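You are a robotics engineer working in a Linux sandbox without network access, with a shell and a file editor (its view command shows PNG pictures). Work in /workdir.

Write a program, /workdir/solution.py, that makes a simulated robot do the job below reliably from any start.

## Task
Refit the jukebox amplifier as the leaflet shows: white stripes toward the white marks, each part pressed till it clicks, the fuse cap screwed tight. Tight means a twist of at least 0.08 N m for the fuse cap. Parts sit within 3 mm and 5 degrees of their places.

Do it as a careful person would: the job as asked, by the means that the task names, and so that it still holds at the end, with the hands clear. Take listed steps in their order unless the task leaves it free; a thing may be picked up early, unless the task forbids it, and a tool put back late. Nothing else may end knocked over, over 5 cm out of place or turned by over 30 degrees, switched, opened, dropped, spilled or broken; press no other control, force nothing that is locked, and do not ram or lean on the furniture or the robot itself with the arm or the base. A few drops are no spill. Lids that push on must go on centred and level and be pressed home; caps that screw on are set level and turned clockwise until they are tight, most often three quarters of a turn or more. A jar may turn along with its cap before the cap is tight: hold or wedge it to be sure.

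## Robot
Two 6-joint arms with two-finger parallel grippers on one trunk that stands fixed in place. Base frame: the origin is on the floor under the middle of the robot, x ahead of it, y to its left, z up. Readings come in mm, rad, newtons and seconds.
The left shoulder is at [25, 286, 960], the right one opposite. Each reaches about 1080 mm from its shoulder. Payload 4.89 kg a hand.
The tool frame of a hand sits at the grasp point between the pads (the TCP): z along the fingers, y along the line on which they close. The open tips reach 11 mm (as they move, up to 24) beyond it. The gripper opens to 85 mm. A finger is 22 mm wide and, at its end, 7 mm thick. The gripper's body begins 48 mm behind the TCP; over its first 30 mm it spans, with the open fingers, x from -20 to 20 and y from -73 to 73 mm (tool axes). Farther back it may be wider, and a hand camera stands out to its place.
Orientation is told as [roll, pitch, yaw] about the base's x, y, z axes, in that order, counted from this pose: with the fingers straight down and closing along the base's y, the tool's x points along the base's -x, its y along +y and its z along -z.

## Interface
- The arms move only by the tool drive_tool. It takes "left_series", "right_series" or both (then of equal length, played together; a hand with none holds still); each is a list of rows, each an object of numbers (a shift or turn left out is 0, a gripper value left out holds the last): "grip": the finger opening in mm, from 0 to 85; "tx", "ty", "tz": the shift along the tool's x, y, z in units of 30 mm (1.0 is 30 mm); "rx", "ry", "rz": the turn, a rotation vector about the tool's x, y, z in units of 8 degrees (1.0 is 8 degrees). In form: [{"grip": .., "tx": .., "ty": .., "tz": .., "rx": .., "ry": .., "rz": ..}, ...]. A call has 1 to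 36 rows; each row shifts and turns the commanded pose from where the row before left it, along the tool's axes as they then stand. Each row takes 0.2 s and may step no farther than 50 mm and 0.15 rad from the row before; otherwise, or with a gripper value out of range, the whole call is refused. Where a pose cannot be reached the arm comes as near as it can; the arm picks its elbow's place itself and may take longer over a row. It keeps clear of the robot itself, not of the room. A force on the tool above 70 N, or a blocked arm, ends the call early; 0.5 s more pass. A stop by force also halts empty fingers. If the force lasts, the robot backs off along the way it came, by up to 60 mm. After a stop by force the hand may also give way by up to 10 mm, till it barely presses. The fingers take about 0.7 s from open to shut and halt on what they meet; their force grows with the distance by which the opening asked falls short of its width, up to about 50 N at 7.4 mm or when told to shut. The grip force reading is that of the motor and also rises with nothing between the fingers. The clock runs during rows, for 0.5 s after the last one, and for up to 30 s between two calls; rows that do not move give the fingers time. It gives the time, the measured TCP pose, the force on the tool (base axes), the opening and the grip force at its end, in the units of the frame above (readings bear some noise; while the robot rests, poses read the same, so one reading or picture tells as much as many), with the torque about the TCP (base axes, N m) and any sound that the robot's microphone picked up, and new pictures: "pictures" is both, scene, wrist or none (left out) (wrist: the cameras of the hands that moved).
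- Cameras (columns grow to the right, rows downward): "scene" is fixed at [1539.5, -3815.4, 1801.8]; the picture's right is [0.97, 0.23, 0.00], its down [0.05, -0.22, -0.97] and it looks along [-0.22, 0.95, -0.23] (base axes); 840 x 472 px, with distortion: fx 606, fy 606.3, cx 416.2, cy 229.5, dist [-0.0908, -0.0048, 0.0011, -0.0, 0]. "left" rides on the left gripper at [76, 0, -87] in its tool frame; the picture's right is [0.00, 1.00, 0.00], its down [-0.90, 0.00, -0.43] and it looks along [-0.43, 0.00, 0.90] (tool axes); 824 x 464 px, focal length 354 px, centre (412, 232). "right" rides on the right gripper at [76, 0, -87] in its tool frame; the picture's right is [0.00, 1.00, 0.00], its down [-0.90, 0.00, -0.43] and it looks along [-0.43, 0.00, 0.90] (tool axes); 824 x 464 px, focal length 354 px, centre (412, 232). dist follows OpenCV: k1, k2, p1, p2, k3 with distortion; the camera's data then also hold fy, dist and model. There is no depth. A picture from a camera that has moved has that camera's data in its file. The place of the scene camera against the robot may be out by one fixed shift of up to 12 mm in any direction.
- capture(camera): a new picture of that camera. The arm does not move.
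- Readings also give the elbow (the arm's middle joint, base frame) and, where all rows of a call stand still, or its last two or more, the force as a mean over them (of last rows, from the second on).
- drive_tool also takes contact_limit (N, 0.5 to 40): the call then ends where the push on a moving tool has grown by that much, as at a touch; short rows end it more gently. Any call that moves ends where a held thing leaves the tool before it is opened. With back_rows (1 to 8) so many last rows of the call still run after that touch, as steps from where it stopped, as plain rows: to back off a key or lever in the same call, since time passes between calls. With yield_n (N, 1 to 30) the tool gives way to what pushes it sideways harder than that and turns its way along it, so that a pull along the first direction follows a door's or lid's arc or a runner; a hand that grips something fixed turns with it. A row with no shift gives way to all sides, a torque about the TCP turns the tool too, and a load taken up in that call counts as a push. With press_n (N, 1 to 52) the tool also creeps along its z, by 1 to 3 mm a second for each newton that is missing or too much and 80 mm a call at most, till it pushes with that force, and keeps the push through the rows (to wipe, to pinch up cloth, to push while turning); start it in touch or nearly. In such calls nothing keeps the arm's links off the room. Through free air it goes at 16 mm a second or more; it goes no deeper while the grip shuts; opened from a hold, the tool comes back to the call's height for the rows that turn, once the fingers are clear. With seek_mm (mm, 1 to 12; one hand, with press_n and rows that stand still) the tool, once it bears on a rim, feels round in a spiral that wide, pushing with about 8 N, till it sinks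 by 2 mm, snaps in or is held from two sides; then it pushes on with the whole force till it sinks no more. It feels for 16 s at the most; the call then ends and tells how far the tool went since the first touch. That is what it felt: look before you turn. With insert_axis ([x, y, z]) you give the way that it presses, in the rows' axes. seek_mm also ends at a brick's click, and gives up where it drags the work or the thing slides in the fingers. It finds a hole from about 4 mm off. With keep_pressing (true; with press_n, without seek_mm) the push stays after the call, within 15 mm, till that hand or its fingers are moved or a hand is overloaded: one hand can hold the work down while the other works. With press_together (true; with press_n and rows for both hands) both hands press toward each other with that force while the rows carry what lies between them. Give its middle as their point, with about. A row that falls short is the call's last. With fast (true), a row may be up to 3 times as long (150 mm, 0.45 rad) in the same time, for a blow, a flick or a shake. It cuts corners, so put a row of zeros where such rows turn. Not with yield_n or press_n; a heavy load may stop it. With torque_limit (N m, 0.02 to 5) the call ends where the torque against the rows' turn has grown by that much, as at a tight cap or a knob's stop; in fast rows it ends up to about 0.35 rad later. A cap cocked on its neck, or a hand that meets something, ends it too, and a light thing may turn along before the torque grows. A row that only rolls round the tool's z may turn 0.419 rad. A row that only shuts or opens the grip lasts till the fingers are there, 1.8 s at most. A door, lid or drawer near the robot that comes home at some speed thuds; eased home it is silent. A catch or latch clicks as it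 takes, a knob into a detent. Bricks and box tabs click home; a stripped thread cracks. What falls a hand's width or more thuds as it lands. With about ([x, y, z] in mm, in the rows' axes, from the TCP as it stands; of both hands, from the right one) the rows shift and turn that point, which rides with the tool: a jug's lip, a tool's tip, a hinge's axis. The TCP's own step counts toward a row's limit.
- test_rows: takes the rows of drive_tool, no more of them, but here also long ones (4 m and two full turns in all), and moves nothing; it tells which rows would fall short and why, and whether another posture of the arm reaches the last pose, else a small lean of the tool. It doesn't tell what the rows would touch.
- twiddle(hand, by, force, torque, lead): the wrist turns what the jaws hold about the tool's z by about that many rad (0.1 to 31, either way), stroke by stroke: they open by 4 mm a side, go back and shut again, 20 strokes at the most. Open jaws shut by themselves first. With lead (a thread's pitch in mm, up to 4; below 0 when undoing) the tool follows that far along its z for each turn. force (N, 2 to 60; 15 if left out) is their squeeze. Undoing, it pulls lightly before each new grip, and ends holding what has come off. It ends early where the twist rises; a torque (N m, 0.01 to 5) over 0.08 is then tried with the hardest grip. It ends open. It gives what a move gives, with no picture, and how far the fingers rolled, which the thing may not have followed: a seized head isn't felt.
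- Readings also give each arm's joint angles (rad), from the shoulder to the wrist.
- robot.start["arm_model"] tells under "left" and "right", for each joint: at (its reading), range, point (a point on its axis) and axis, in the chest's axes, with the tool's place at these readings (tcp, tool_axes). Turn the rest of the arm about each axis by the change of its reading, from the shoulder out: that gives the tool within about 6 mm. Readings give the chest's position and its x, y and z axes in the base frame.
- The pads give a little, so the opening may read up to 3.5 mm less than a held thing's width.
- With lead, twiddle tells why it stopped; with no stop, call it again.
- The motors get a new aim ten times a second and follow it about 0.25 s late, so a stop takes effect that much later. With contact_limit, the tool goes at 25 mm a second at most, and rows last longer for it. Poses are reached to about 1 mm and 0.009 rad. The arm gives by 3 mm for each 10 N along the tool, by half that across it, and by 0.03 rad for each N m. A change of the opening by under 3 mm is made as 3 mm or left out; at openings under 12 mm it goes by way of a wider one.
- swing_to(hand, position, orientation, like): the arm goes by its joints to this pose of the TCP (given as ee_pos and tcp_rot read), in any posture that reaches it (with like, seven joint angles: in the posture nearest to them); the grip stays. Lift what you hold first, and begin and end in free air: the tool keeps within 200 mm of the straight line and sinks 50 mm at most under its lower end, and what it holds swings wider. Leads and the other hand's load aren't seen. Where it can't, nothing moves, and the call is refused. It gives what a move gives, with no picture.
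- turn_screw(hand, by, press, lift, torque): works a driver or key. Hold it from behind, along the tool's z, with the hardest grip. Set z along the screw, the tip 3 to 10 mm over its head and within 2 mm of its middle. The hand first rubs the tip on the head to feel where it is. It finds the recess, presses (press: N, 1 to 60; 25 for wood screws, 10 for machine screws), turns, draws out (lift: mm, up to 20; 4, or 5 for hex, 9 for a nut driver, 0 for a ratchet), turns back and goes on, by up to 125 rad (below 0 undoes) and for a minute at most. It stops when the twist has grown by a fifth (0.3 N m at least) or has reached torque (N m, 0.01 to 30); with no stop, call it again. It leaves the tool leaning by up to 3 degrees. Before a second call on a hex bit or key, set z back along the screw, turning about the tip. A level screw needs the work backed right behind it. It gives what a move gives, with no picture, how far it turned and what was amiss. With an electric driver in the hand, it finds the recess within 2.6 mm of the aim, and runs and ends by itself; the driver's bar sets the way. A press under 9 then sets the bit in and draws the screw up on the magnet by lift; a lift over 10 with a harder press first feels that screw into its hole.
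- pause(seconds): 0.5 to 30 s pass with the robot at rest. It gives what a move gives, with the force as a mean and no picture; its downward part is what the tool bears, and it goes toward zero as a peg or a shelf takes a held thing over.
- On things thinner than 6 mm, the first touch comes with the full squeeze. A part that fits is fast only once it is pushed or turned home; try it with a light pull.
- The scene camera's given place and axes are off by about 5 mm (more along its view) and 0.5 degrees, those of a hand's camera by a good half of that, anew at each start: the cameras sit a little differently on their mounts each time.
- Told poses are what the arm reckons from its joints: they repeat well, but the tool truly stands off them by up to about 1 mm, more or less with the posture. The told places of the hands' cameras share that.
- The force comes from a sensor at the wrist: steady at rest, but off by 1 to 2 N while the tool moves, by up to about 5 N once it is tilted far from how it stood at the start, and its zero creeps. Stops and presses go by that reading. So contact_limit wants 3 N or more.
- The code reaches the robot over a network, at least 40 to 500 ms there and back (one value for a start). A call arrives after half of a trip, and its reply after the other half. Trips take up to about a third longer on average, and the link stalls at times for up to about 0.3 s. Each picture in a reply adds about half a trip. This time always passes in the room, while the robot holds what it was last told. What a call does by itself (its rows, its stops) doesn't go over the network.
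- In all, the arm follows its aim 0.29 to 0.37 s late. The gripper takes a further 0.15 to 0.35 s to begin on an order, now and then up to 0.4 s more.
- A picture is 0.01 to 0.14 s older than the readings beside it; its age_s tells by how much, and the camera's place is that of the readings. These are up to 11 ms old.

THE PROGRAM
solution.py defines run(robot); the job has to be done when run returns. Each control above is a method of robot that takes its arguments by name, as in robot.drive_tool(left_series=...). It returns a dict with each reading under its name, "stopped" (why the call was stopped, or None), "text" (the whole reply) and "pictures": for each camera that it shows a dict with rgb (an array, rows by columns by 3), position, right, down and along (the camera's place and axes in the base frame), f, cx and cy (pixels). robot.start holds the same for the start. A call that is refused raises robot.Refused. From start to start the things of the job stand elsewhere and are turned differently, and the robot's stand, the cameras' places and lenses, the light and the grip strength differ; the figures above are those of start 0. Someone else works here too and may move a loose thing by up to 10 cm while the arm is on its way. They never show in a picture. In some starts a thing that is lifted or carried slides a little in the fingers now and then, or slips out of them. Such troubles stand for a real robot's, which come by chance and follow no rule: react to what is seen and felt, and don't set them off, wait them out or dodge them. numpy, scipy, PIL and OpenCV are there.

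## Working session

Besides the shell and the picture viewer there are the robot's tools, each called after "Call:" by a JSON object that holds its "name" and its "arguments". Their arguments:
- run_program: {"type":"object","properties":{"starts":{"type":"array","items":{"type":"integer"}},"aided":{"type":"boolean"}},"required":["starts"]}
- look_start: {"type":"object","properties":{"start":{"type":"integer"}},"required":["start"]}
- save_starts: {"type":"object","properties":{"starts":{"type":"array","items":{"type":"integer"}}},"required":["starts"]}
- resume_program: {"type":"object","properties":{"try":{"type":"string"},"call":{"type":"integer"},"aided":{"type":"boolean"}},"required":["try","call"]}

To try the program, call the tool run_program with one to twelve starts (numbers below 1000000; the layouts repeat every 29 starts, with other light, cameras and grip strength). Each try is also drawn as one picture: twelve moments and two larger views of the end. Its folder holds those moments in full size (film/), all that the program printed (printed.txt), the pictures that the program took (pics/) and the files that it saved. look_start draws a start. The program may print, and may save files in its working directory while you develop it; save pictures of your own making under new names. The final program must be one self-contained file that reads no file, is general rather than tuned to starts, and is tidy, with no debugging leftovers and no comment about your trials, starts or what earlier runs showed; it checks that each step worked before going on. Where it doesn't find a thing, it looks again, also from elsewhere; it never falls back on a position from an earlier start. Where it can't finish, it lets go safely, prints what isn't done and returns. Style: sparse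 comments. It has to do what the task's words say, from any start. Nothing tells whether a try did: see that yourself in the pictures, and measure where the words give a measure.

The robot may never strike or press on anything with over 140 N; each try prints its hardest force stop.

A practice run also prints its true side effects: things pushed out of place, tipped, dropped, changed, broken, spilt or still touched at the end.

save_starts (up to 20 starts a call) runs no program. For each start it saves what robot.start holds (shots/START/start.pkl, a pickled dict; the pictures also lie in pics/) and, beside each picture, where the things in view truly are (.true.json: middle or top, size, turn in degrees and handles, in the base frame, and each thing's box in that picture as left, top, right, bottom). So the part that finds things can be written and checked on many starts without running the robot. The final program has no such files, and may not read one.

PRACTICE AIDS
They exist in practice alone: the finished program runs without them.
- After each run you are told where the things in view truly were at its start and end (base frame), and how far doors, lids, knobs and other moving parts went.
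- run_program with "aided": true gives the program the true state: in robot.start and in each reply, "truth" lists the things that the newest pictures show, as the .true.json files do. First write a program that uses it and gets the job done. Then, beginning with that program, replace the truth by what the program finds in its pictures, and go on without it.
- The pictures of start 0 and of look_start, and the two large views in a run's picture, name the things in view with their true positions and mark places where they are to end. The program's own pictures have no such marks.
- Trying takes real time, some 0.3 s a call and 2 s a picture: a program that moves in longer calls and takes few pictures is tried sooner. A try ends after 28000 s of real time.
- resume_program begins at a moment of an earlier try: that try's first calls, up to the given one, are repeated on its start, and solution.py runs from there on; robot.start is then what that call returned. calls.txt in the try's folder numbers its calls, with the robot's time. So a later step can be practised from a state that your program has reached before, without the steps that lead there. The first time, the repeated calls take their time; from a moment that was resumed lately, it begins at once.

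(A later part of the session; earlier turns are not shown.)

View /workdir/view/scene0.png

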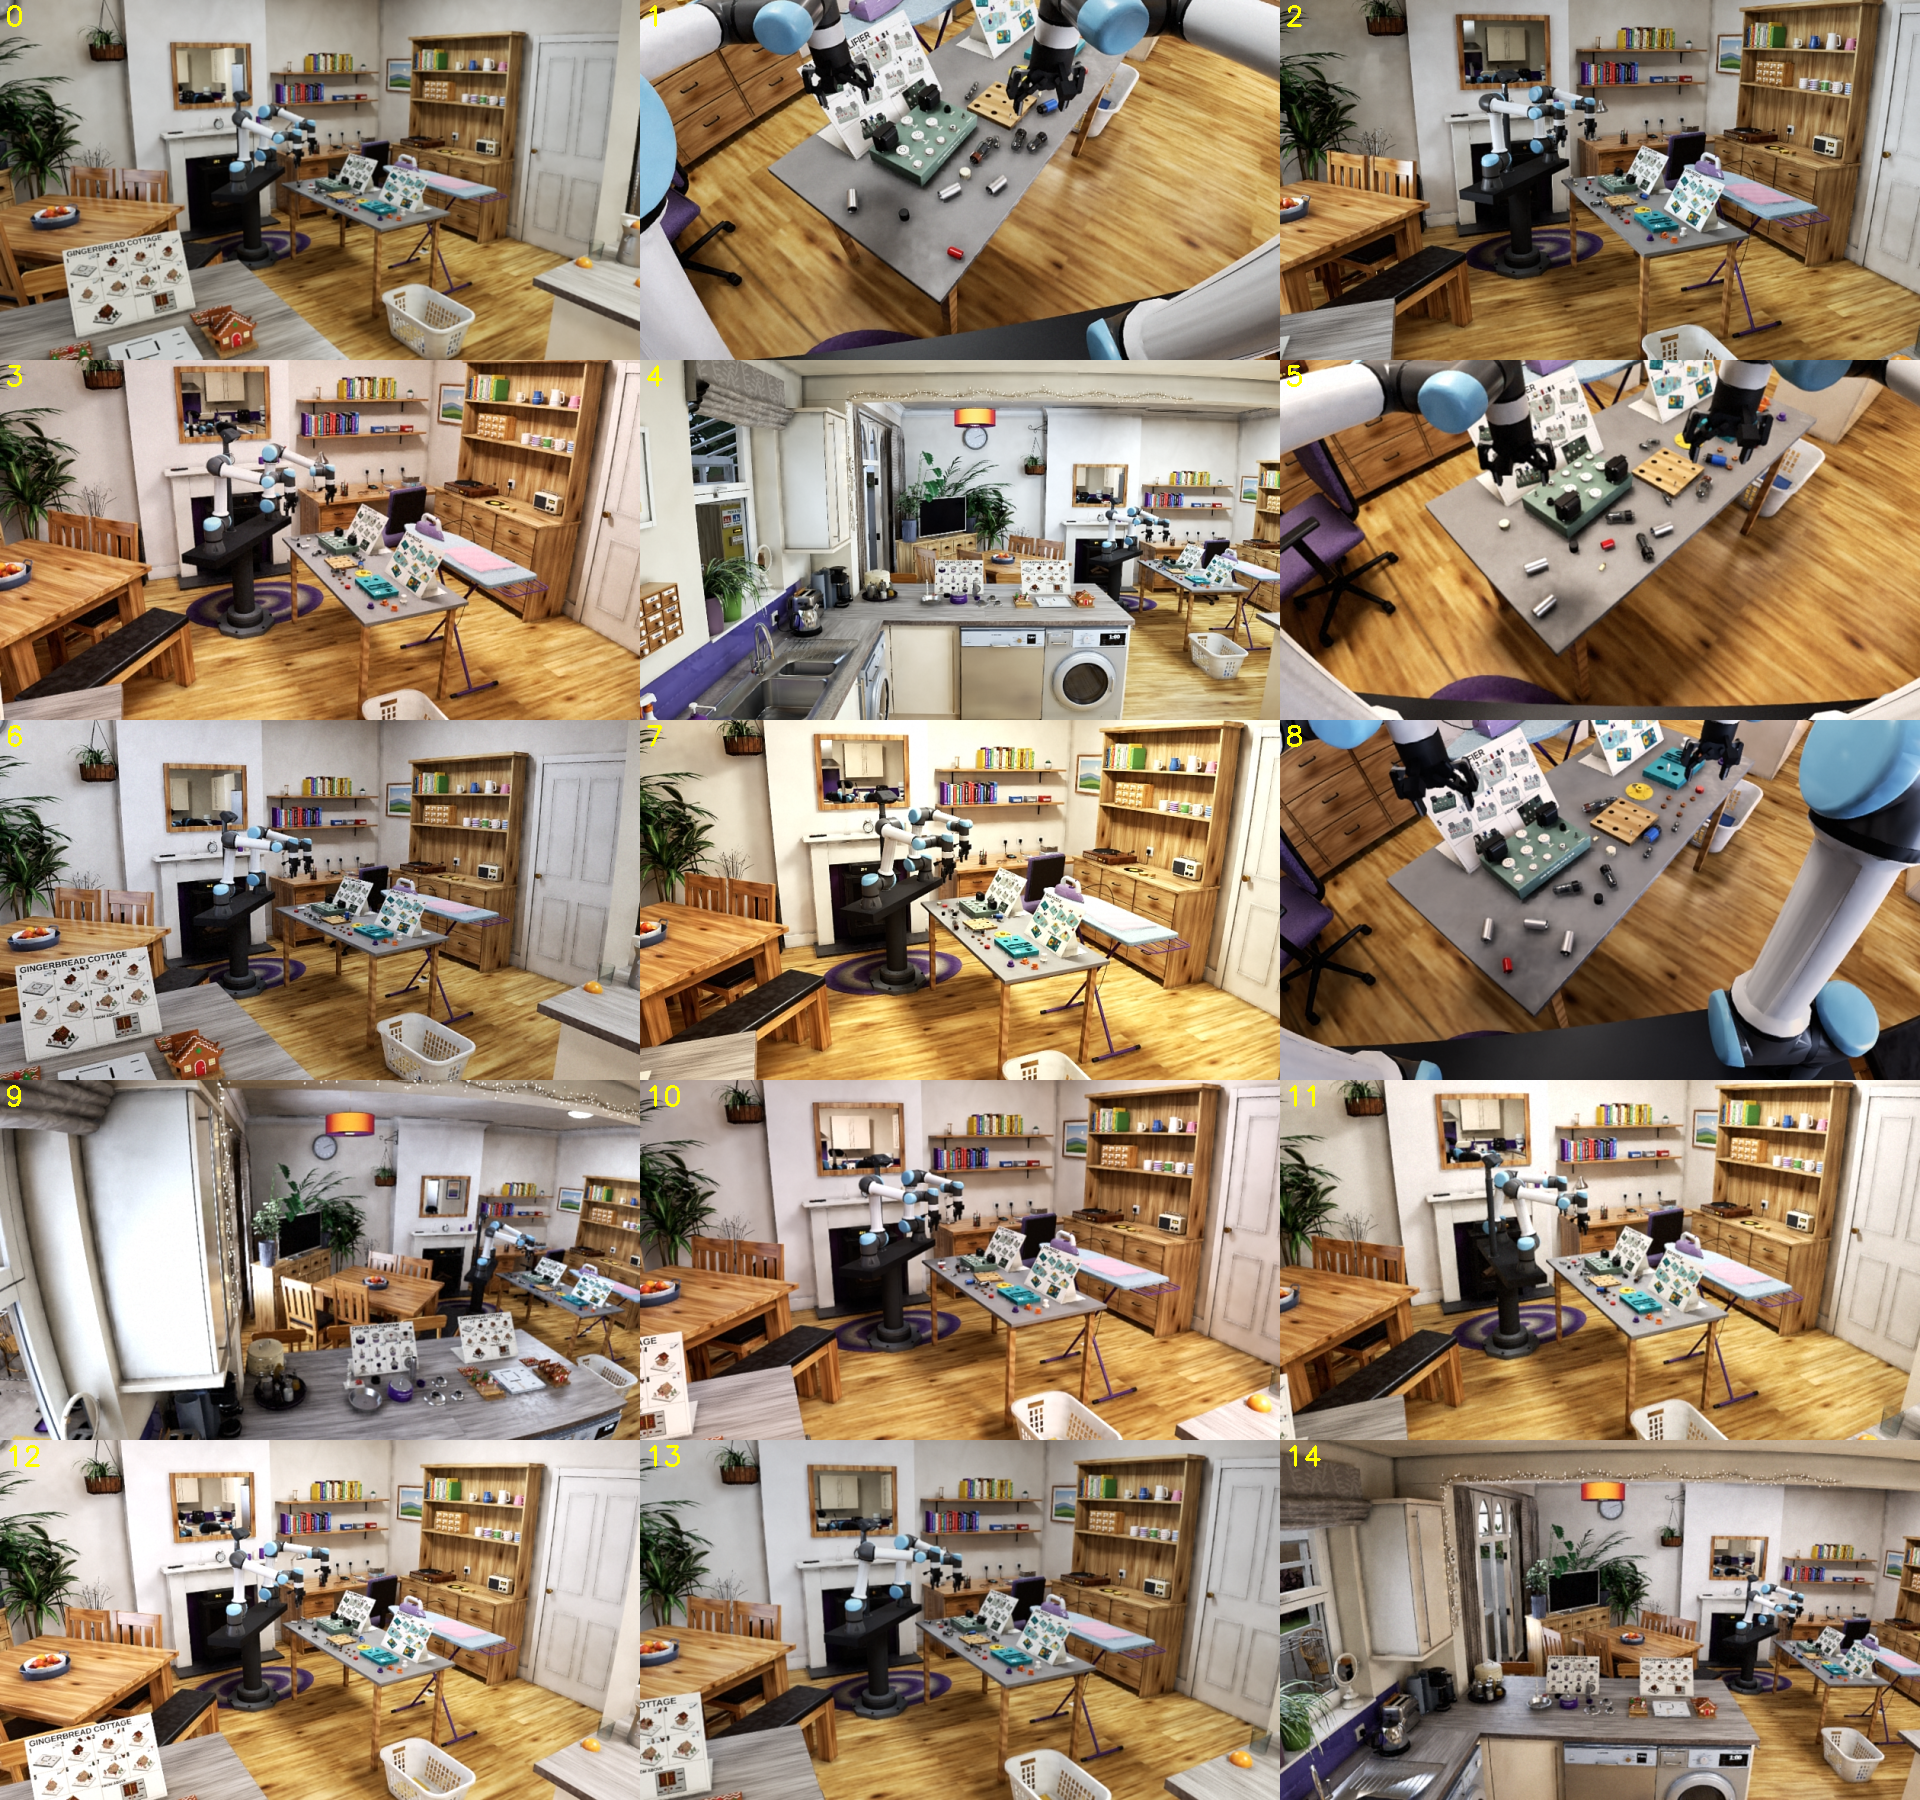

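```bash
cd /workdir; cat > lay.py <<'E'
import pickle, numpy as np, cv2, json
from PIL import Image
tiles=[]
for s in range(29):
    T={}
    for cam in ['scene','left','right']:
        for x in json.load(open(f'shots/{s}/pics/000_{cam}.true.json'))['things']:
            T[(x['name'],tuple(x['centre']))]=x
    im=np.full((400,480,3),255,np.uint8)
    def P(x,y): return (int(240-(y+150)*0.36),int(400-(x-100)*0.36))
    for x in T.values():
        c=x['centre'];a=np.radians(x['yaw'])
        if 'chassis' in x['name']:
            R=np.array([[np.cos(a),-np.sin(a)],[np.sin(a),np.cos(a)]])
            pts=[P(*(np.array(c[:2])+R@np.array(q))) for q in [(-150,-95),(150,-95),(150,95),(-150,95)]]
            cv2.polylines(im,[np.array(pts)],True,(0,120,0),1)
            cv2.line(im,pts[2],pts[3],(0,0,0),3)
        else:
            col={'small valve':(0,0,0),'valve shield':(150,150,150),'capacitor':(0,0,255),'tall valve':(120,50,0),'output valve':(200,0,200),'lamp cover':(255,0,0),'pilot bulb':(255,160,0)}.get(x['name'],(0,180,180))
            if x['tilt']>45:
                d=np.array([np.sin(a),-np.cos(a)])*x['size'][2]/2
                cv2.line(im,P(*(c[:2]-d)),P(*(c[:2]+d)),col,max(1,int(x['size'][0]*.3)))
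            else: cv2.circle(im,P(*c[:2]),max(2,int(x['size'][0]*.18)),col,-1)
    cv2.putText(im,str(s),(5,25),0,0.8,(0,0,0),2); cv2.rectangle(im,(0,0),(479,399),(0,0,0))
    tiles.append(im)
    print(s,len(T),sorted(set((x['name'][:8],int(x['tilt'])) for x in T.values())))
tiles.append(tiles[0]*0)
Image.fromarray(np.vstack([np.hstack(tiles[i*5:i*5+5]) for i in range(6)])).resize((2000,2000)).save('view/lay.png')
E
python3 lay.py
```

```text
0 16 [('amplifie', 0), ('capacito', 90), ('cartridg', 0), ('fuse cap', 0), ('lamp cov', 90), ('output v', 91), ('pilot bu', 90), ('small va', 90), ('tall val', 85), ('valve sh', 90), ('volume k', 0)]
1 16 [('amplifie', 0), ('capacito', 90), ('cartridg', 0), ('fuse cap', 0), ('lamp cov', 90), ('output v', 91), ('pilot bu', 90), ('small va', 90), ('tall val', 85), ('valve sh', 90), ('volume k', 0)]
2 15 [('amplifie', 0), ('capacito', 90), ('cartridg', 0), ('fuse cap', 0), ('lamp cov', 90), ('output v', 91), ('pilot bu', 90), ('small va', 90), ('tall val', 98), ('valve sh', 90), ('volume k', 0)]
3 16 [('amplifie', 0), ('capacito', 90), ('cartridg', 0), ('fuse cap', 0), ('lamp cov', 90), ('output v', 91), ('pilot bu', 90), ('small va', 90), ('tall val', 99), ('valve sh', 90), ('volume k', 0)]
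4 16 [('amplifie', 0), ('capacito', 90), ('cartridg', 0), ('fuse cap', 0), ('output v', 91), ('pilot bu', 90), ('small va', 90), ('tall val', 85), ('valve sh', 90), ('volume k', 0)]
5 16 [('amplifie', 0), ('capacito', 90), ('cartridg', 0), ('fuse cap', 0), ('lamp cov', 90), ('output v', 91), ('pilot bu', 90), ('small va', 90), ('tall val', 85), ('valve sh', 90), ('volume k', 0)]
6 16 [('amplifie', 0), ('capacito', 0), ('cartridg', 0), ('fuse cap', 0), ('lamp cov', 90), ('output v', 91), ('pilot bu', 90), ('small va', 90), ('tall val', 85), ('valve sh', 90), ('volume k', 0)]
7 16 [('amplifie', 0), ('capacito', 90), ('cartridg', 0), ('fuse cap', 0), ('lamp cov', 90), ('output v', 91), ('pilot bu', 90), ('small va', 90), ('tall val', 85), ('valve sh', 90), ('volume k', 0)]
8 16 [('amplifie', 0), ('capacito', 90), ('cartridg', 0), ('fuse cap', 0), ('lamp cov', 90), ('output v', 91), ('pilot bu', 90), ('small va', 90), ('tall val', 85), ('valve sh', 90), ('volume k', 0)]
9 16 [('amplifie', 0), ('capacito', 90), ('cartridg', 0), ('fuse cap', 0), ('lamp cov', 90), ('output v', 91), ('round do', 0), ('small va', 90), ('tall val', 85), ('valve bl', 0), ('valve sh', 90), ('volume k', 0)]
10 16 [('amplifie', 0), ('capacito', 90), ('cartridg', 0), ('fuse cap', 0), ('lamp cov', 90), ('output v', 91), ('pilot bu', 90), ('small va', 90), ('tall val', 85), ('valve sh', 90), ('volume k', 0)]
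11 16 [('amplifie', 0), ('capacito', 94), ('cartridg', 0), ('fuse cap', 0), ('lamp cov', 90), ('output v', 91), ('pilot bu', 90), ('small va', 90), ('tall val', 85), ('valve sh', 90), ('volume k', 0)]
12 16 [('amplifie', 0), ('capacito', 90), ('cartridg', 0), ('fuse cap', 0), ('lamp cov', 90), ('output v', 91), ('pilot bu', 90), ('small va', 90), ('tall val', 85), ('valve sh', 90), ('volume k', 0)]
13 15 [('amplifie', 0), ('capacito', 90), ('cartridg', 0), ('fuse cap', 0), ('lamp cov', 90), ('output v', 91), ('output v', 92), ('small va', 90), ('tall val', 85), ('valve sh', 90), ('volume k', 0)]
14 16 [('amplifie', 0), ('capacito', 90), ('cartridg', 0), ('fuse cap', 0), ('lamp cov', 90), ('output v', 91), ('pilot bu', 90), ('small va', 90), ('tall val', 0), ('valve bl', 0), ('valve sh', 90), ('volume k', 0)]
15 16 [('amplifie', 0), ('capacito', 90), ('cartridg', 0), ('fuse cap', 0), ('output v', 91), ('pilot bu', 90), ('round do', 0), ('small va', 90), ('tall val', 85), ('valve sh', 90), ('volume k', 0)]
16 16 [('amplifie', 0), ('capacito', 90), ('cartridg', 0), ('fuse cap', 0), ('lamp cov', 90), ('output v', 91), ('output v', 92), ('pilot bu', 90), ('small va', 90), ('tall val', 85), ('valve sh', 90), ('volume k', 0)]
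17 16 [('amplifie', 0), ('capacito', 90), ('cartridg', 0), ('fuse cap', 0), ('lamp cov', 90), ('output v', 91), ('pilot bu', 90), ('small va', 90), ('tall val', 83), ('valve sh', 90), ('volume k', 0)]
18 16 [('amplifie', 0), ('capacito', 90), ('cartridg', 0), ('fuse cap', 0), ('lamp cov', 90), ('output v', 91), ('pilot bu', 90), ('small va', 90), ('tall val', 85), ('valve sh', 90), ('volume k', 0)]
19 16 [('amplifie', 0), ('capacito', 90), ('cartridg', 0), ('fuse cap', 0), ('lamp cov', 90), ('output v', 91), ('small va', 90), ('tall val', 84), ('valve bl', 0), ('valve sh', 90), ('volume k', 0)]
20 16 [('amplifie', 0), ('capacito', 90), ('cartridg', 0), ('fuse cap', 0), ('lamp cov', 90), ('output v', 91), ('pilot bu', 90), ('small va', 90), ('tall val', 85), ('valve sh', 90), ('volume k', 0)]
21 16 [('amplifie', 0), ('capacito', 90), ('cartridg', 0), ('fuse cap', 0), ('lamp cov', 90), ('output v', 91), ('pilot bu', 90), ('small va', 90), ('tall val', 85), ('valve sh', 90), ('volume k', 0)]
22 16 [('amplifie', 0), ('capacito', 90), ('cartridg', 0), ('fuse cap', 0), ('lamp cov', 90), ('output v', 91), ('pilot bu', 90), ('small va', 90), ('tall val', 85), ('valve sh', 90), ('volume k', 0)]
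23 16 [('amplifie', 0), ('capacito', 90), ('cartridg', 0), ('fuse cap', 0), ('lamp cov', 90), ('output v', 91), ('pilot bu', 90), ('small va', 90), ('tall val', 85), ('valve sh', 90), ('volume k', 0)]
24 16 [('amplifie', 0), ('capacito', 90), ('cartridg', 0), ('fuse cap', 0), ('lamp cov', 90), ('output v', 91), ('pilot bu', 90), ('small va', 90), ('tall val', 85), ('valve sh', 90), ('volume k', 0)]
25 16 [('amplifie', 0), ('capacito', 90), ('cartridg', 0), ('lamp cov', 90), ('output v', 91), ('pilot bu', 90), ('small va', 90), ('tall val', 85), ('valve sh', 90), ('volume k', 0)]
26 16 [('amplifie', 0), ('capacito', 90), ('cartridg', 0), ('fuse cap', 0), ('lamp cov', 90), ('output v', 91), ('output v', 92), ('pilot bu', 90), ('small va', 90), ('tall val', 95), ('valve sh', 90), ('volume k', 0)]
27 16 [('amplifie', 0), ('capacito', 90), ('cartridg', 0), ('lamp cov', 90), ('output v', 91), ('pilot bu', 90), ('small va', 90), ('tall val', 85), ('valve sh', 90), ('volume k', 0)]
28 16 [('amplifie', 0), ('capacito', 90), ('cartridg', 0), ('fuse cap', 0), ('lamp cov', 90), ('output v', 0), ('output v', 91), ('pilot bu', 90), ('small va', 90), ('tall val', 85), ('valve sh', 90), ('volume k', 0)]
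```

View /workdir/view/lay.png

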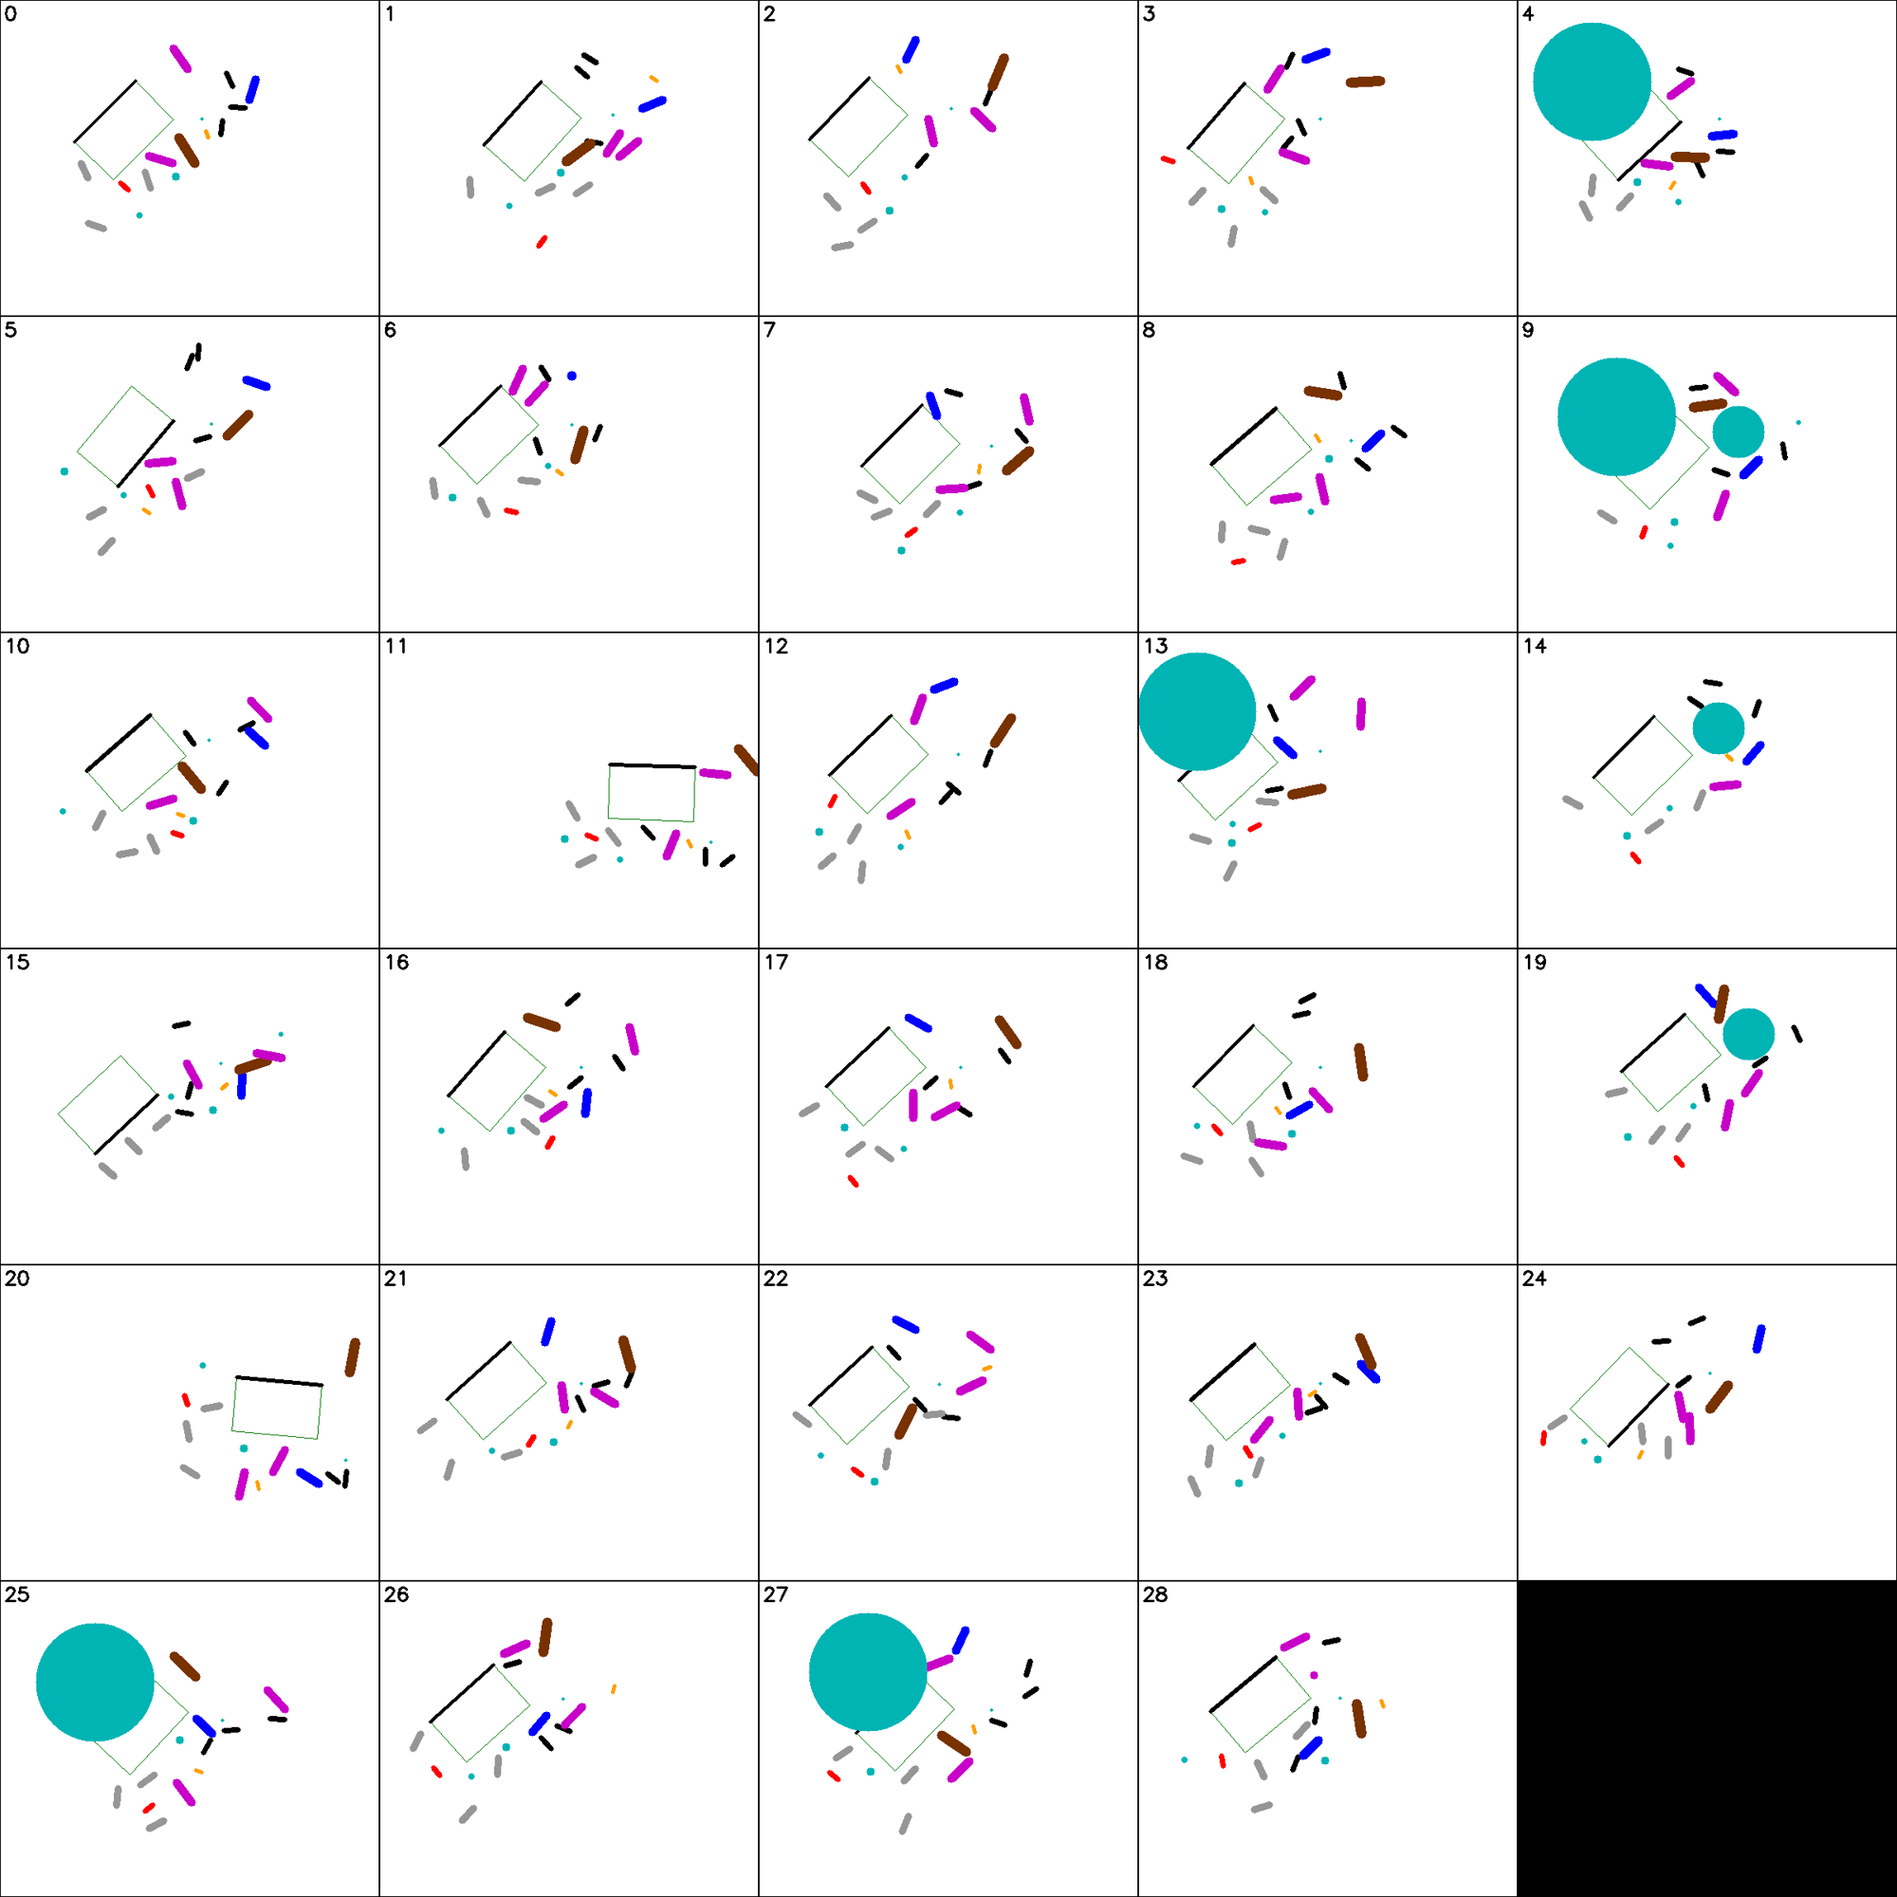

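```bash
cd /workdir; python3 - <<'E'
import json
for s in range(29):
    T={}
    for cam in ['scene','left','right']:
        for x in json.load(open(f'shots/{s}/pics/000_{cam}.true.json'))['things']:
            T[(x['name'],tuple(x['centre']))]=x
    for x in T.values():
        if x['name'] not in ('small valve','valve shield','capacitor','tall valve','output valve','lamp cover','pilot bulb','fuse cap','volume knob','cartridge fuse','amplifier chassis') or (x['tilt']<45 and x['name'] in('capacitor','tall valve','output valve','small valve')) or (s in (4,9,13,14,19,25,27) and x['name'] in('amplifier chassis','cartridge fuse')): print(s,x)
E
mkdir -p lib; cat > lib/base.py <<'E'
import numpy as np, cv2
from scipy.spatial.transform import Rotation as Rot
DOWN = np.diag([-1.0, 1.0, -1.0])
CAM_P = np.array([76.0, 0.0, -87.0])
CAM_R = np.array([[0.0, 1.0, 0.0], [-0.9026, 0.0, -0.4305], [-0.4305, 0.0, 0.9026]]).T
def unit(v):
    v = np.asarray(v, float); return v / np.linalg.norm(v)
def rpy_to_R(r): return Rot.from_euler('xyz', r).as_matrix() @ DOWN
def R_to_rpy(R): return Rot.from_matrix(R @ DOWN).as_euler('xyz')
def Rz(a): return Rot.from_rotvec([0, 0, a]).as_matrix()
class Bot:
    def __init__(s, robot):
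        s.r = robot; s.st = robot.start
    def pose(s, h): return np.array(s.st[h + '_ee_pos'], float), rpy_to_R(s.st[h + '_tcp_rot'])
    def rows(s, p, R, p1, R1, step=40, turn=0.14):
        rv = Rot.from_matrix(R.T @ R1).as_rotvec()
        n = int(max(1, np.ceil(np.linalg.norm(p1 - p) / step), np.ceil(np.linalg.norm(rv) / turn)))
        out = []
        for i in range(n):
            Ri = R @ Rot.from_rotvec(rv * i / n).as_matrix()
            t = Ri.T @ (p1 - p) / n / 30; w = rv / n / np.radians(8)
            out.append(dict(tx=t[0], ty=t[1], tz=t[2], rx=w[0], ry=w[1], rz=w[2]))
        return [{k: float(v) for k, v in r.items()} for r in out]
    def drive(s, h, rows, **k):
        for i in range(0, len(rows), 36):
            s.st = s.r.drive_tool(**{h + '_series': rows[i:i + 36]}, **k)
            if s.st['stopped']: print('stopped', s.st['stopped']); break
        return s.st
    def move(s, h, p1, R1=None, step=40, **k):
        p, R = s.pose(h)
        R1 = R if R1 is None else R1
        s.drive(h, s.rows(p, R, np.array(p1, float), R1, step), **k)
        p, R = s.pose(h)
        print(h, 'err', np.round(p - p1, 1), np.round(Rot.from_matrix(R.T @ R1).as_rotvec(), 3), s.st[h + '_joint angles'], s.st['clock'])
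    def grip(s, h, w): return s.drive(h, [dict(grip=float(w))])
    def cap(s, h):
        r = s.r.capture(camera=h); return r['pictures'][h]
def look_pose(target, direction, dist, heading):
    a = unit(direction); hd = np.array([np.cos(heading), np.sin(heading), 0])
    right = unit(np.cross([0, 0, 1], hd)); right = unit(right - a * (right @ a))
    Rc = np.column_stack([right, np.cross(a, right), a])
    R = Rc @ CAM_R.T
    return np.array(target) - a * dist - R @ CAM_P, R
E
cat lib/base.py > solution.py; cat >> solution.py <<'E'
def run(robot):
    b = Bot(robot)
    c = np.array([752, 80, 730.]); ex = Rz(np.radians(-45)) @ [1, 0, 0]; ey = Rz(np.radians(-45)) @ [0, 1, 0]
    up = np.array([0, 0, 1.])
    p, R = b.pose('right'); b.move('right', p + [-100, -200, 50])
    lf = c + ey * 175 + up * 130
    hd = np.radians(45)
    p, R = look_pose(lf, ey * 0.9 - up * 0.45, 330, hd)
    b.move('left', p, R); b.cap('left')
    for du in (-85, 85):
        for dv in (60, -35):
            p, R = look_pose(lf + ex * du + (up * .92 + ey * .38) * dv, ey * 0.8 - up * 0.6, 190, hd)
            b.move('left', p, R); b.cap('left')
    p, R = look_pose(c + up * 50, -up, 260, hd)
    b.move('left', p + up * 80, R)
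    b.move('left', p, R); b.cap('left')
    print(b.st['text'])
E
```

```text
4 {'name': 'amplifier chassis', 'centre': [750.0, 117.0, 787.0], 'size': [300.0, 190.0, 114.0], 'yaw': 133.0, 'tilt': 0, 'foot_top_z': [730.0, 844.0], 'box': [560, 170, 824, 385]}
4 {'name': 'cartridge fuse', 'centre': [793.0, -194.0, 750.0], 'size': [6.0, 6.0, 32.0], 'yaw': -45.0, 'tilt': 0, 'foot_top_z': [734.0, 766.0], 'box': [458, 310, 464, 322]}
4 {'name': 'amplifier leaflet', 'centre': [925.0, 254.0, 863.0], 'size': [420.0, 193.0, 265.0], 'yaw': -45.0, 'tilt': 0, 'foot_top_z': [730.0, 995.0], 'box': [651, 294, 824, 454]}
6 {'name': 'capacitor', 'centre': [1002.0, -161.0, 777.0], 'size': [34.0, 34.0, 78.0], 'yaw': -25.0, 'tilt': 0, 'foot_top_z': [737.0, 816.0], 'box': [432, 380, 457, 430]}
9 {'name': 'amplifier chassis', 'centre': [706.0, 16.0, 787.0], 'size': [300.0, 190.0, 114.0], 'yaw': -44.0, 'tilt': 0, 'foot_top_z': [730.0, 844.0], 'box': [529, 97, 824, 380]}
9 {'name': 'cartridge fuse', 'centre': [722.0, -265.0, 750.0], 'size': [6.0, 6.0, 32.0], 'yaw': -45.0, 'tilt': 0, 'foot_top_z': [734.0, 766.0], 'box': [447, 247, 454, 258]}
9 {'name': 'amplifier leaflet', 'centre': [856.0, 169.0, 863.0], 'size': [420.0, 193.0, 265.0], 'yaw': -45.0, 'tilt': 0, 'foot_top_z': [730.0, 995.0], 'box': [648, 259, 824, 464]}
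9 {'name': 'valve block', 'centre': [805.0, -260.0, 739.0], 'size': [185.0, 170.0, 18.0], 'yaw': -45.0, 'tilt': 0, 'foot_top_z': [730.0, 748.0], 'box': [362, 214, 539, 367]}
9 {'name': 'round dog treat', 'centre': [838.0, -470.0, 736.0], 'size': [21.0, 20.0, 12.0], 'yaw': -45.0, 'tilt': 0, 'foot_top_z': [730.0, 742.0], 'box': [298, 307, 314, 322]}
13 {'name': 'amplifier chassis', 'centre': [722.0, 200.0, 787.0], 'size': [300.0, 190.0, 114.0], 'yaw': -47.0, 'tilt': 0, 'foot_top_z': [730.0, 844.0], 'box': [486, 129, 795, 359]}
13 {'name': 'cartridge fuse', 'centre': [793.0, -124.0, 750.0], 'size': [6.0, 6.0, 32.0], 'yaw': -45.0, 'tilt': 0, 'foot_top_z': [734.0, 766.0], 'box': [382, 291, 387, 302]}
13 {'name': 'amplifier leaflet', 'centre': [933.0, 310.0, 863.0], 'size': [420.0, 193.0, 265.0], 'yaw': -45.0, 'tilt': 0, 'foot_top_z': [730.0, 995.0], 'box': [508, 274, 824, 464]}
14 {'name': 'amplifier chassis', 'centre': [741.0, 76.0, 787.0], 'size': [300.0, 190.0, 114.0], 'yaw': -45.0, 'tilt': 0, 'foot_top_z': [730.0, 844.0], 'box': [549, 104, 824, 392]}
14 {'name': 'cartridge fuse', 'centre': [793.0, -194.0, 750.0], 'size': [6.0, 6.0, 32.0], 'yaw': -45.0, 'tilt': 0, 'foot_top_z': [734.0, 766.0], 'box': [471, 282, 478, 295]}
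14 {'name': 'tall valve', 'centre': [918.0, -147.0, 791.0], 'size': [42.0, 42.0, 106.0], 'yaw': -75.0, 'tilt': 0, 'foot_top_z': [737.0, 844.0], 'box': [488, 349, 527, 420]}
14 {'name': 'valve block', 'centre': [875.0, -190.0, 739.0], 'size': [185.0, 170.0, 18.0], 'yaw': -45.0, 'tilt': 0, 'foot_top_z': [730.0, 748.0], 'box': [383, 250, 534, 397]}
15 {'name': 'round dog treat', 'centre': [909.0, -470.0, 736.0], 'size': [21.0, 20.0, 12.0], 'yaw': -45.0, 'tilt': 0, 'foot_top_z': [730.0, 742.0], 'box': [365, 321, 380, 337]}
19 {'name': 'amplifier chassis', 'centre': [808.0, -23.0, 787.0], 'size': [300.0, 190.0, 114.0], 'yaw': -48.0, 'tilt': 0, 'foot_top_z': [730.0, 844.0], 'box': [568, 133, 824, 408]}
19 {'name': 'cartridge fuse', 'centre': [828.0, -301.0, 750.0], 'size': [6.0, 6.0, 32.0], 'yaw': -45.0, 'tilt': 0, 'foot_top_z': [734.0, 766.0], 'box': [469, 298, 478, 312]}
19 {'name': 'valve block', 'centre': [911.0, -296.0, 739.0], 'size': [185.0, 170.0, 18.0], 'yaw': -45.0, 'tilt': 0, 'foot_top_z': [730.0, 748.0], 'box': [374, 261, 546, 420]}
25 {'name': 'amplifier chassis', 'centre': [705.0, 27.0, 787.0], 'size': [300.0, 190.0, 114.0], 'yaw': -43.0, 'tilt': 0, 'foot_top_z': [730.0, 844.0], 'box': [526, 134, 824, 396]}
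25 {'name': 'cartridge fuse', 'centre': [722.0, -265.0, 750.0], 'size': [6.0, 6.0, 32.0], 'yaw': -45.0, 'tilt': 0, 'foot_top_z': [734.0, 766.0], 'box': [434, 282, 440, 294]}
25 {'name': 'amplifier leaflet', 'centre': [855.0, 183.0, 863.0], 'size': [420.0, 193.0, 265.0], 'yaw': -45.0, 'tilt': 0, 'foot_top_z': [730.0, 995.0], 'box': [671, 294, 824, 442]}
27 {'name': 'amplifier chassis', 'centre': [717.0, 1.0, 787.0], 'size': [300.0, 190.0, 114.0], 'yaw': -44.0, 'tilt': 0, 'foot_top_z': [730.0, 844.0], 'box': [493, 85, 824, 342]}
27 {'name': 'cartridge fuse', 'centre': [757.0, -301.0, 750.0], 'size': [6.0, 6.0, 32.0], 'yaw': -45.0, 'tilt': 0, 'foot_top_z': [734.0, 766.0], 'box': [399, 247, 403, 257]}
27 {'name': 'amplifier leaflet', 'centre': [889.0, 132.0, 863.0], 'size': [420.0, 193.0, 265.0], 'yaw': -45.0, 'tilt': 0, 'foot_top_z': [730.0, 995.0], 'box': [531, 188, 824, 464]}
28 {'name': 'output valve', 'centre': [878.0, -100.0, 782.0], 'size': [33.0, 32.0, 88.0], 'yaw': -2.0, 'tilt': 0, 'foot_top_z': [737.0, 826.0]}
```

Call:
{"name": "run_program", "arguments": {"starts": [0], "aided": true}}

```text
start 0: the program ran to its end; ended at 18 s after 14 calls; force stops 0; side effects: none; picture: runs/004_start0/film.png
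truly, at the start (base frame, mm): amplifier chassis middle [752.0, 80.0, 787.0], turned -45.0 degrees; cartridge fuse middle [793.0, -194.0, 750.0], turned -45.0 degrees; small valve middle [834.0, -319.0, 740.0], turned 178.0 degrees; valve shield middle [416.0, 179.0, 744.0], turned -18.0 degrees; small valve middle [763.0, -262.0, 740.0], turned 83.0 degrees; valve shield middle [611.0, 220.0, 744.0], turned 115.0 degrees; small valve middle [930.0, -291.0, 740.0], turned -65.0 degrees; valve shield middle [578.0, -3.0, 744.0], turned -72.0 degrees; capacitor middle [896.0, -371.0, 747.0], turned 72.0 degrees; tall valve middle [682.0, -141.0, 750.0], turned 121.0 degrees; output valve middle [1004.0, -118.0, 746.0], turned -57.0 degrees; output valve middle [651.0, -48.0, 746.0], turned -17.0 degrees; fuse cap middle [453.0, 27.0, 742.0], turned 22.0 degrees; pilot bulb middle [739.0, -211.0, 735.0], turned -77.0 degrees; lamp cover middle [555.0, 79.0, 741.0], turned -46.0 degrees; volume knob middle [590.0, -101.0, 740.0], turned -2.0 degrees
truly, at the end (base frame, mm): amplifier chassis middle [752.0, 80.0, 787.0], turned -45.0 degrees; cartridge fuse middle [793.0, -194.0, 750.0], turned -45.0 degrees; small valve middle [834.0, -319.0, 740.0], turned 178.0 degrees; valve shield middle [416.0, 179.0, 744.0], turned -18.0 degrees; valve shield middle [611.0, 220.0, 744.0], turned 115.0 degrees; small valve middle [930.0, -291.0, 740.0], turned -65.0 degrees; valve shield middle [578.0, -3.0, 744.0], turned -72.0 degrees; capacitor middle [896.0, -371.0, 747.0], turned 72.0 degrees; tall valve middle [682.0, -141.0, 750.0], turned 121.0 degrees; output valve middle [1004.0, -118.0, 746.0], turned -57.0 degrees; output valve middle [651.0, -48.0, 746.0],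 turned -17.0 degrees; pilot bulb middle [739.0, -211.0, 735.0], turned -77.0 degrees; lamp cover middle [555.0, 79.0, 741.0], turned -46.0 degrees; volume knob middle [590.0, -101.0, 740.0], turned -2.0 degrees; amplifier leaflet middle [960.0, 188.0, 863.0], turned -46.0 degrees; valve block middle [875.0, -190.0, 739.0], turned -45.0 degrees
right err [-1.   0.1  0.3] [0.002 0.002 0.   ] [-0.588, -0.284, 0.0, 2.047, 1.765, 1.567, -0.586] 2.1
left err [-0.7 -0.5 -0.5] [0.    0.003 0.   ] [0.476, 0.661, 0.0, 1.283, 2.178, 2.199, 1.187] 4.8
left err [0.2 0.4 0. ] [-0.001 -0.     0.001] [0.171, 0.579, 0.0, 1.363, 2.238, 1.958, 0.899] 7.1
left err [-0.4 -0.1 -0.1] [-0.001  0.003  0.001] [0.216, 0.642, 0.0, 1.506, 2.426, 1.974, 0.946] 9.1
left err [ 0.9 -0.3 -0.8] [ 0.004 -0.007 -0.001] [0.286, 1.045, 0.0, 0.513, 1.794, 1.986, 1.023] 11.4
left err [ 0.2  0.5 -0.1] [-0.005  0.001 -0.007] [0.325, 1.023, 0.0, 0.782, 2.039, 1.998, 1.051] 13.4
left err [-0.3 -1.5  0.4] [-0.003  0.007  0.006] [0.14, 0.869, 0.0, 0.648, 1.244, 1.222, 0.885] 16.2
left err [-0.3  0.1 -0.5] [ 0.007 -0.005 -0.   ] [0.138, 0.894, 0.0, 0.81, 1.414, 1.22, 0.871] 17.7
clock: 17.7
left_ee_pos: [773.7, 102.1, 928.3]
left_tcp_rot: [0.007, 0.45, 0.785]
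left_force: [-0.1, 0.7, 1.2]
left_torque: [-0.05, -0.06, 0.1]
left_width: 85.2
left_grasp_force: 0.1
left_joint angles: [0.138, 0.894, 0.0, 0.81, 1.414, 1.22, 0.871]
left_elbow: [387.1, 367.9, 1227.1]
right_ee_pos: [439.3, -510.3, 1050.9]
right_tcp_rot: [0.0, 0.0, 0.0]
right_force: [-0.5, -0.1, -0.3]
right_torque: [0.02, -0.06, 0.0]
right_width: 85.2
right_grasp_force: 0.1
right_joint angles: [-0.585, -0.283, 0.0, 2.047, 1.765, 1.571, -0.583]
right_elbow: [-35.0, -348.9, 1367.9]
left joints allow a turn about the tool's z of: [3.84, -2.094]
chest position: [0.1, 0.0, 960.1]
chest axes: [[1.0, 0.0, 0.0], [0.0, 1.0, 0.0], [0.0, 0.0, 1.0]]
```

```bash
cd /workdir; ls runs/004_start0 runs/004_start0/pics; cat runs/004_start0/calls.txt
```

```text
runs/004_start0:
calls.txt
film
film.png
pics
printed.txt
solution.py

runs/004_start0/pics:
000_left.json
000_left.png
000_right.json
000_right.png
000_scene.json
000_scene.png
003_left.json
003_left.png
006_left.json
006_left.png
008_left.json
008_left.png
011_left.json
011_left.png
013_left.json
013_left.png
017_left.json
017_left.png
1 2.1 s drive_tool
2 4.8 s drive_tool
3 5.0 s capture
4 7.1 s drive_tool
5 7.4 s capture
6 9.1 s drive_tool
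7 9.3 s capture
8 11.4 s drive_tool
9 11.7 s capture
10 13.4 s drive_tool
11 13.7 s capture
12 16.2 s drive_tool
13 17.7 s drive_tool
14 18.0 s capture
```

View /workdir/runs/004_start0/pics/003_left.png

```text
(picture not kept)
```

```bash
cd /workdir; cat > mont.py <<'E'
import sys, numpy as np, cv2
out=sys.argv[1]; cols=int(sys.argv[2]); sc=float(sys.argv[3]); fs=sys.argv[4:]
ims=[]
for f in fs:
    im=cv2.imread(f); im=cv2.resize(im,(int(824*sc),int(464*sc)),interpolation=cv2.INTER_CUBIC if sc>1 else cv2.INTER_AREA)
    cv2.putText(im,f.split('/')[-1][:-4],(5,16),0,0.55,(0,255,255),2); ims.append(im)
while len(ims)%cols: ims.append(ims[0]*0)
cv2.imwrite(out,np.vstack([np.hstack(ims[i:i+cols]) for i in range(0,len(ims),cols)]))
E
python3 mont.py view/m.png 2 1.2 runs/004_start0/pics/{006,008,011,013}_left.png
```

```text
(no output)
```

View /workdir/view/m.png

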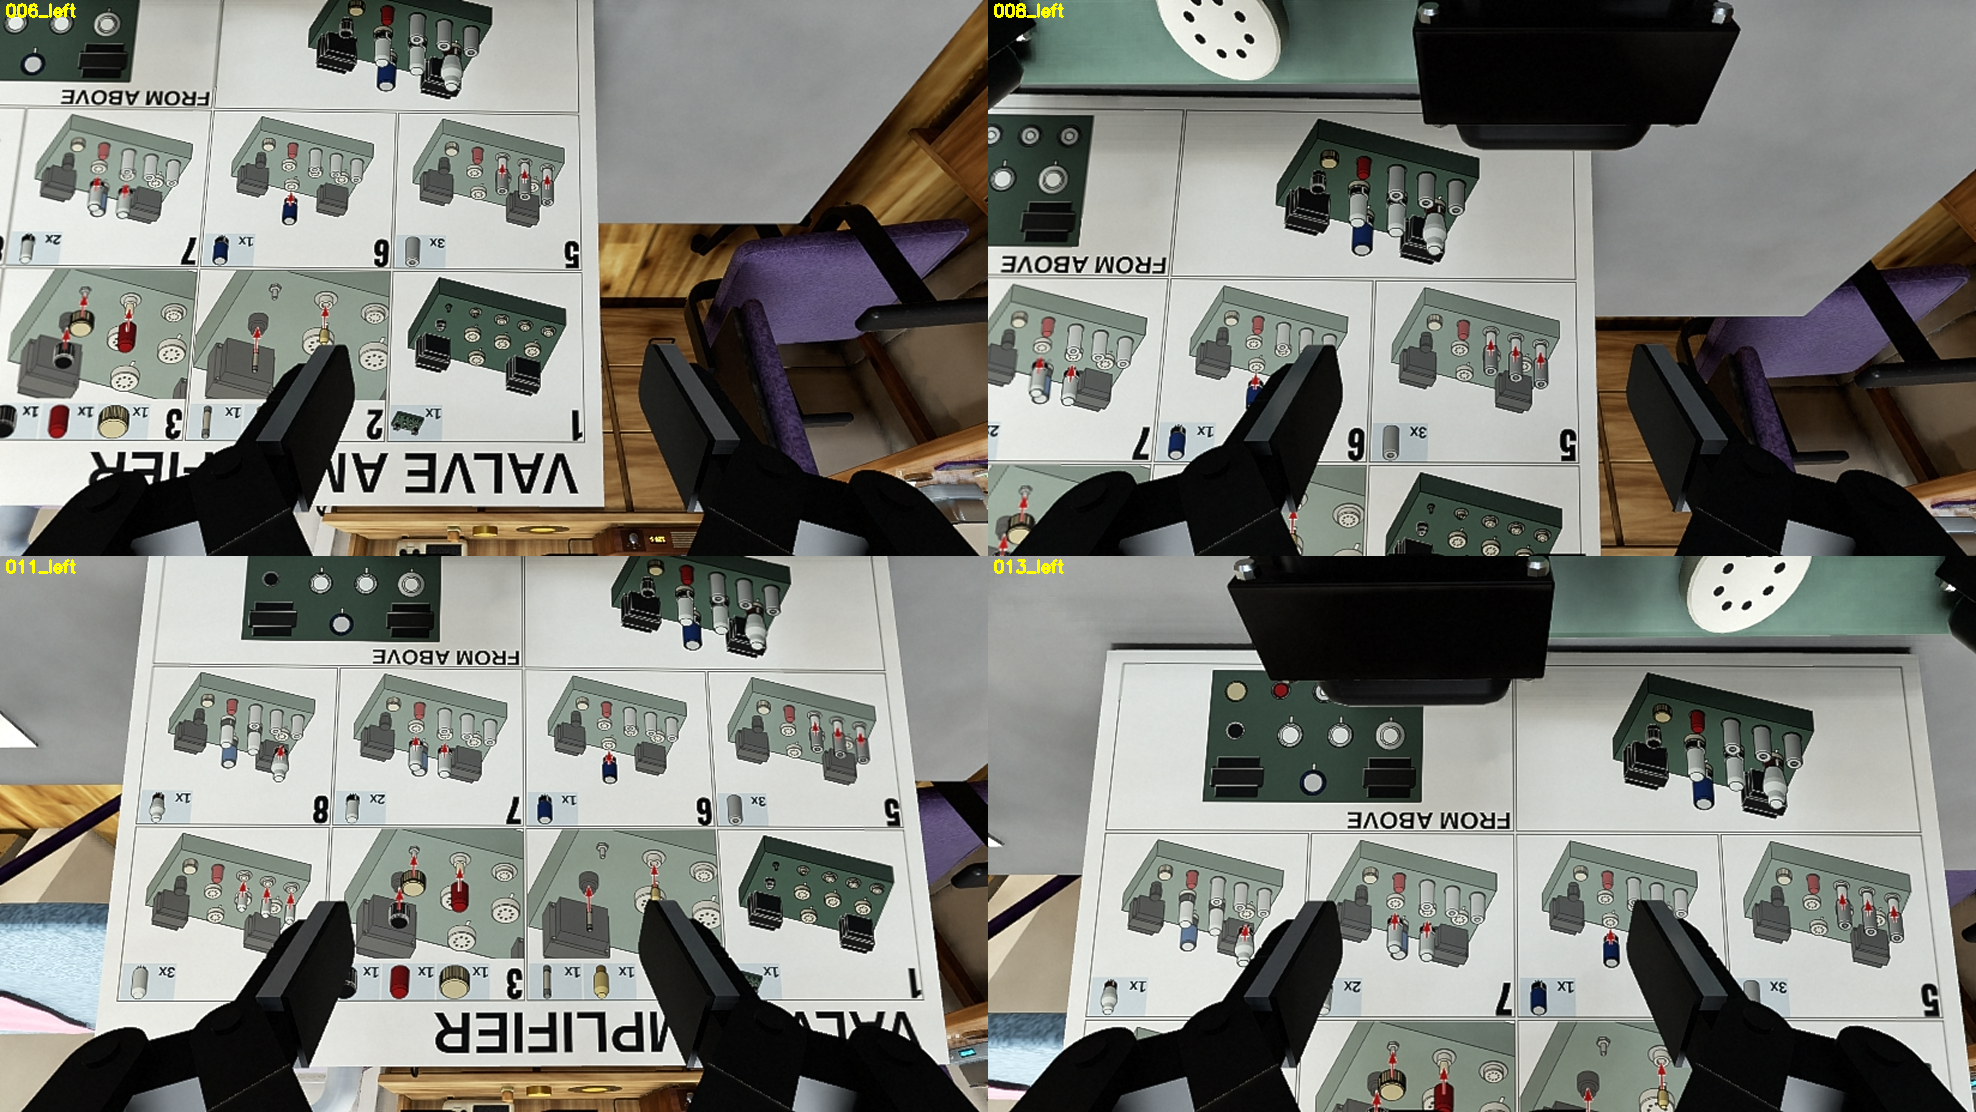

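View /workdir/runs/004_start0/pics/017_left.png

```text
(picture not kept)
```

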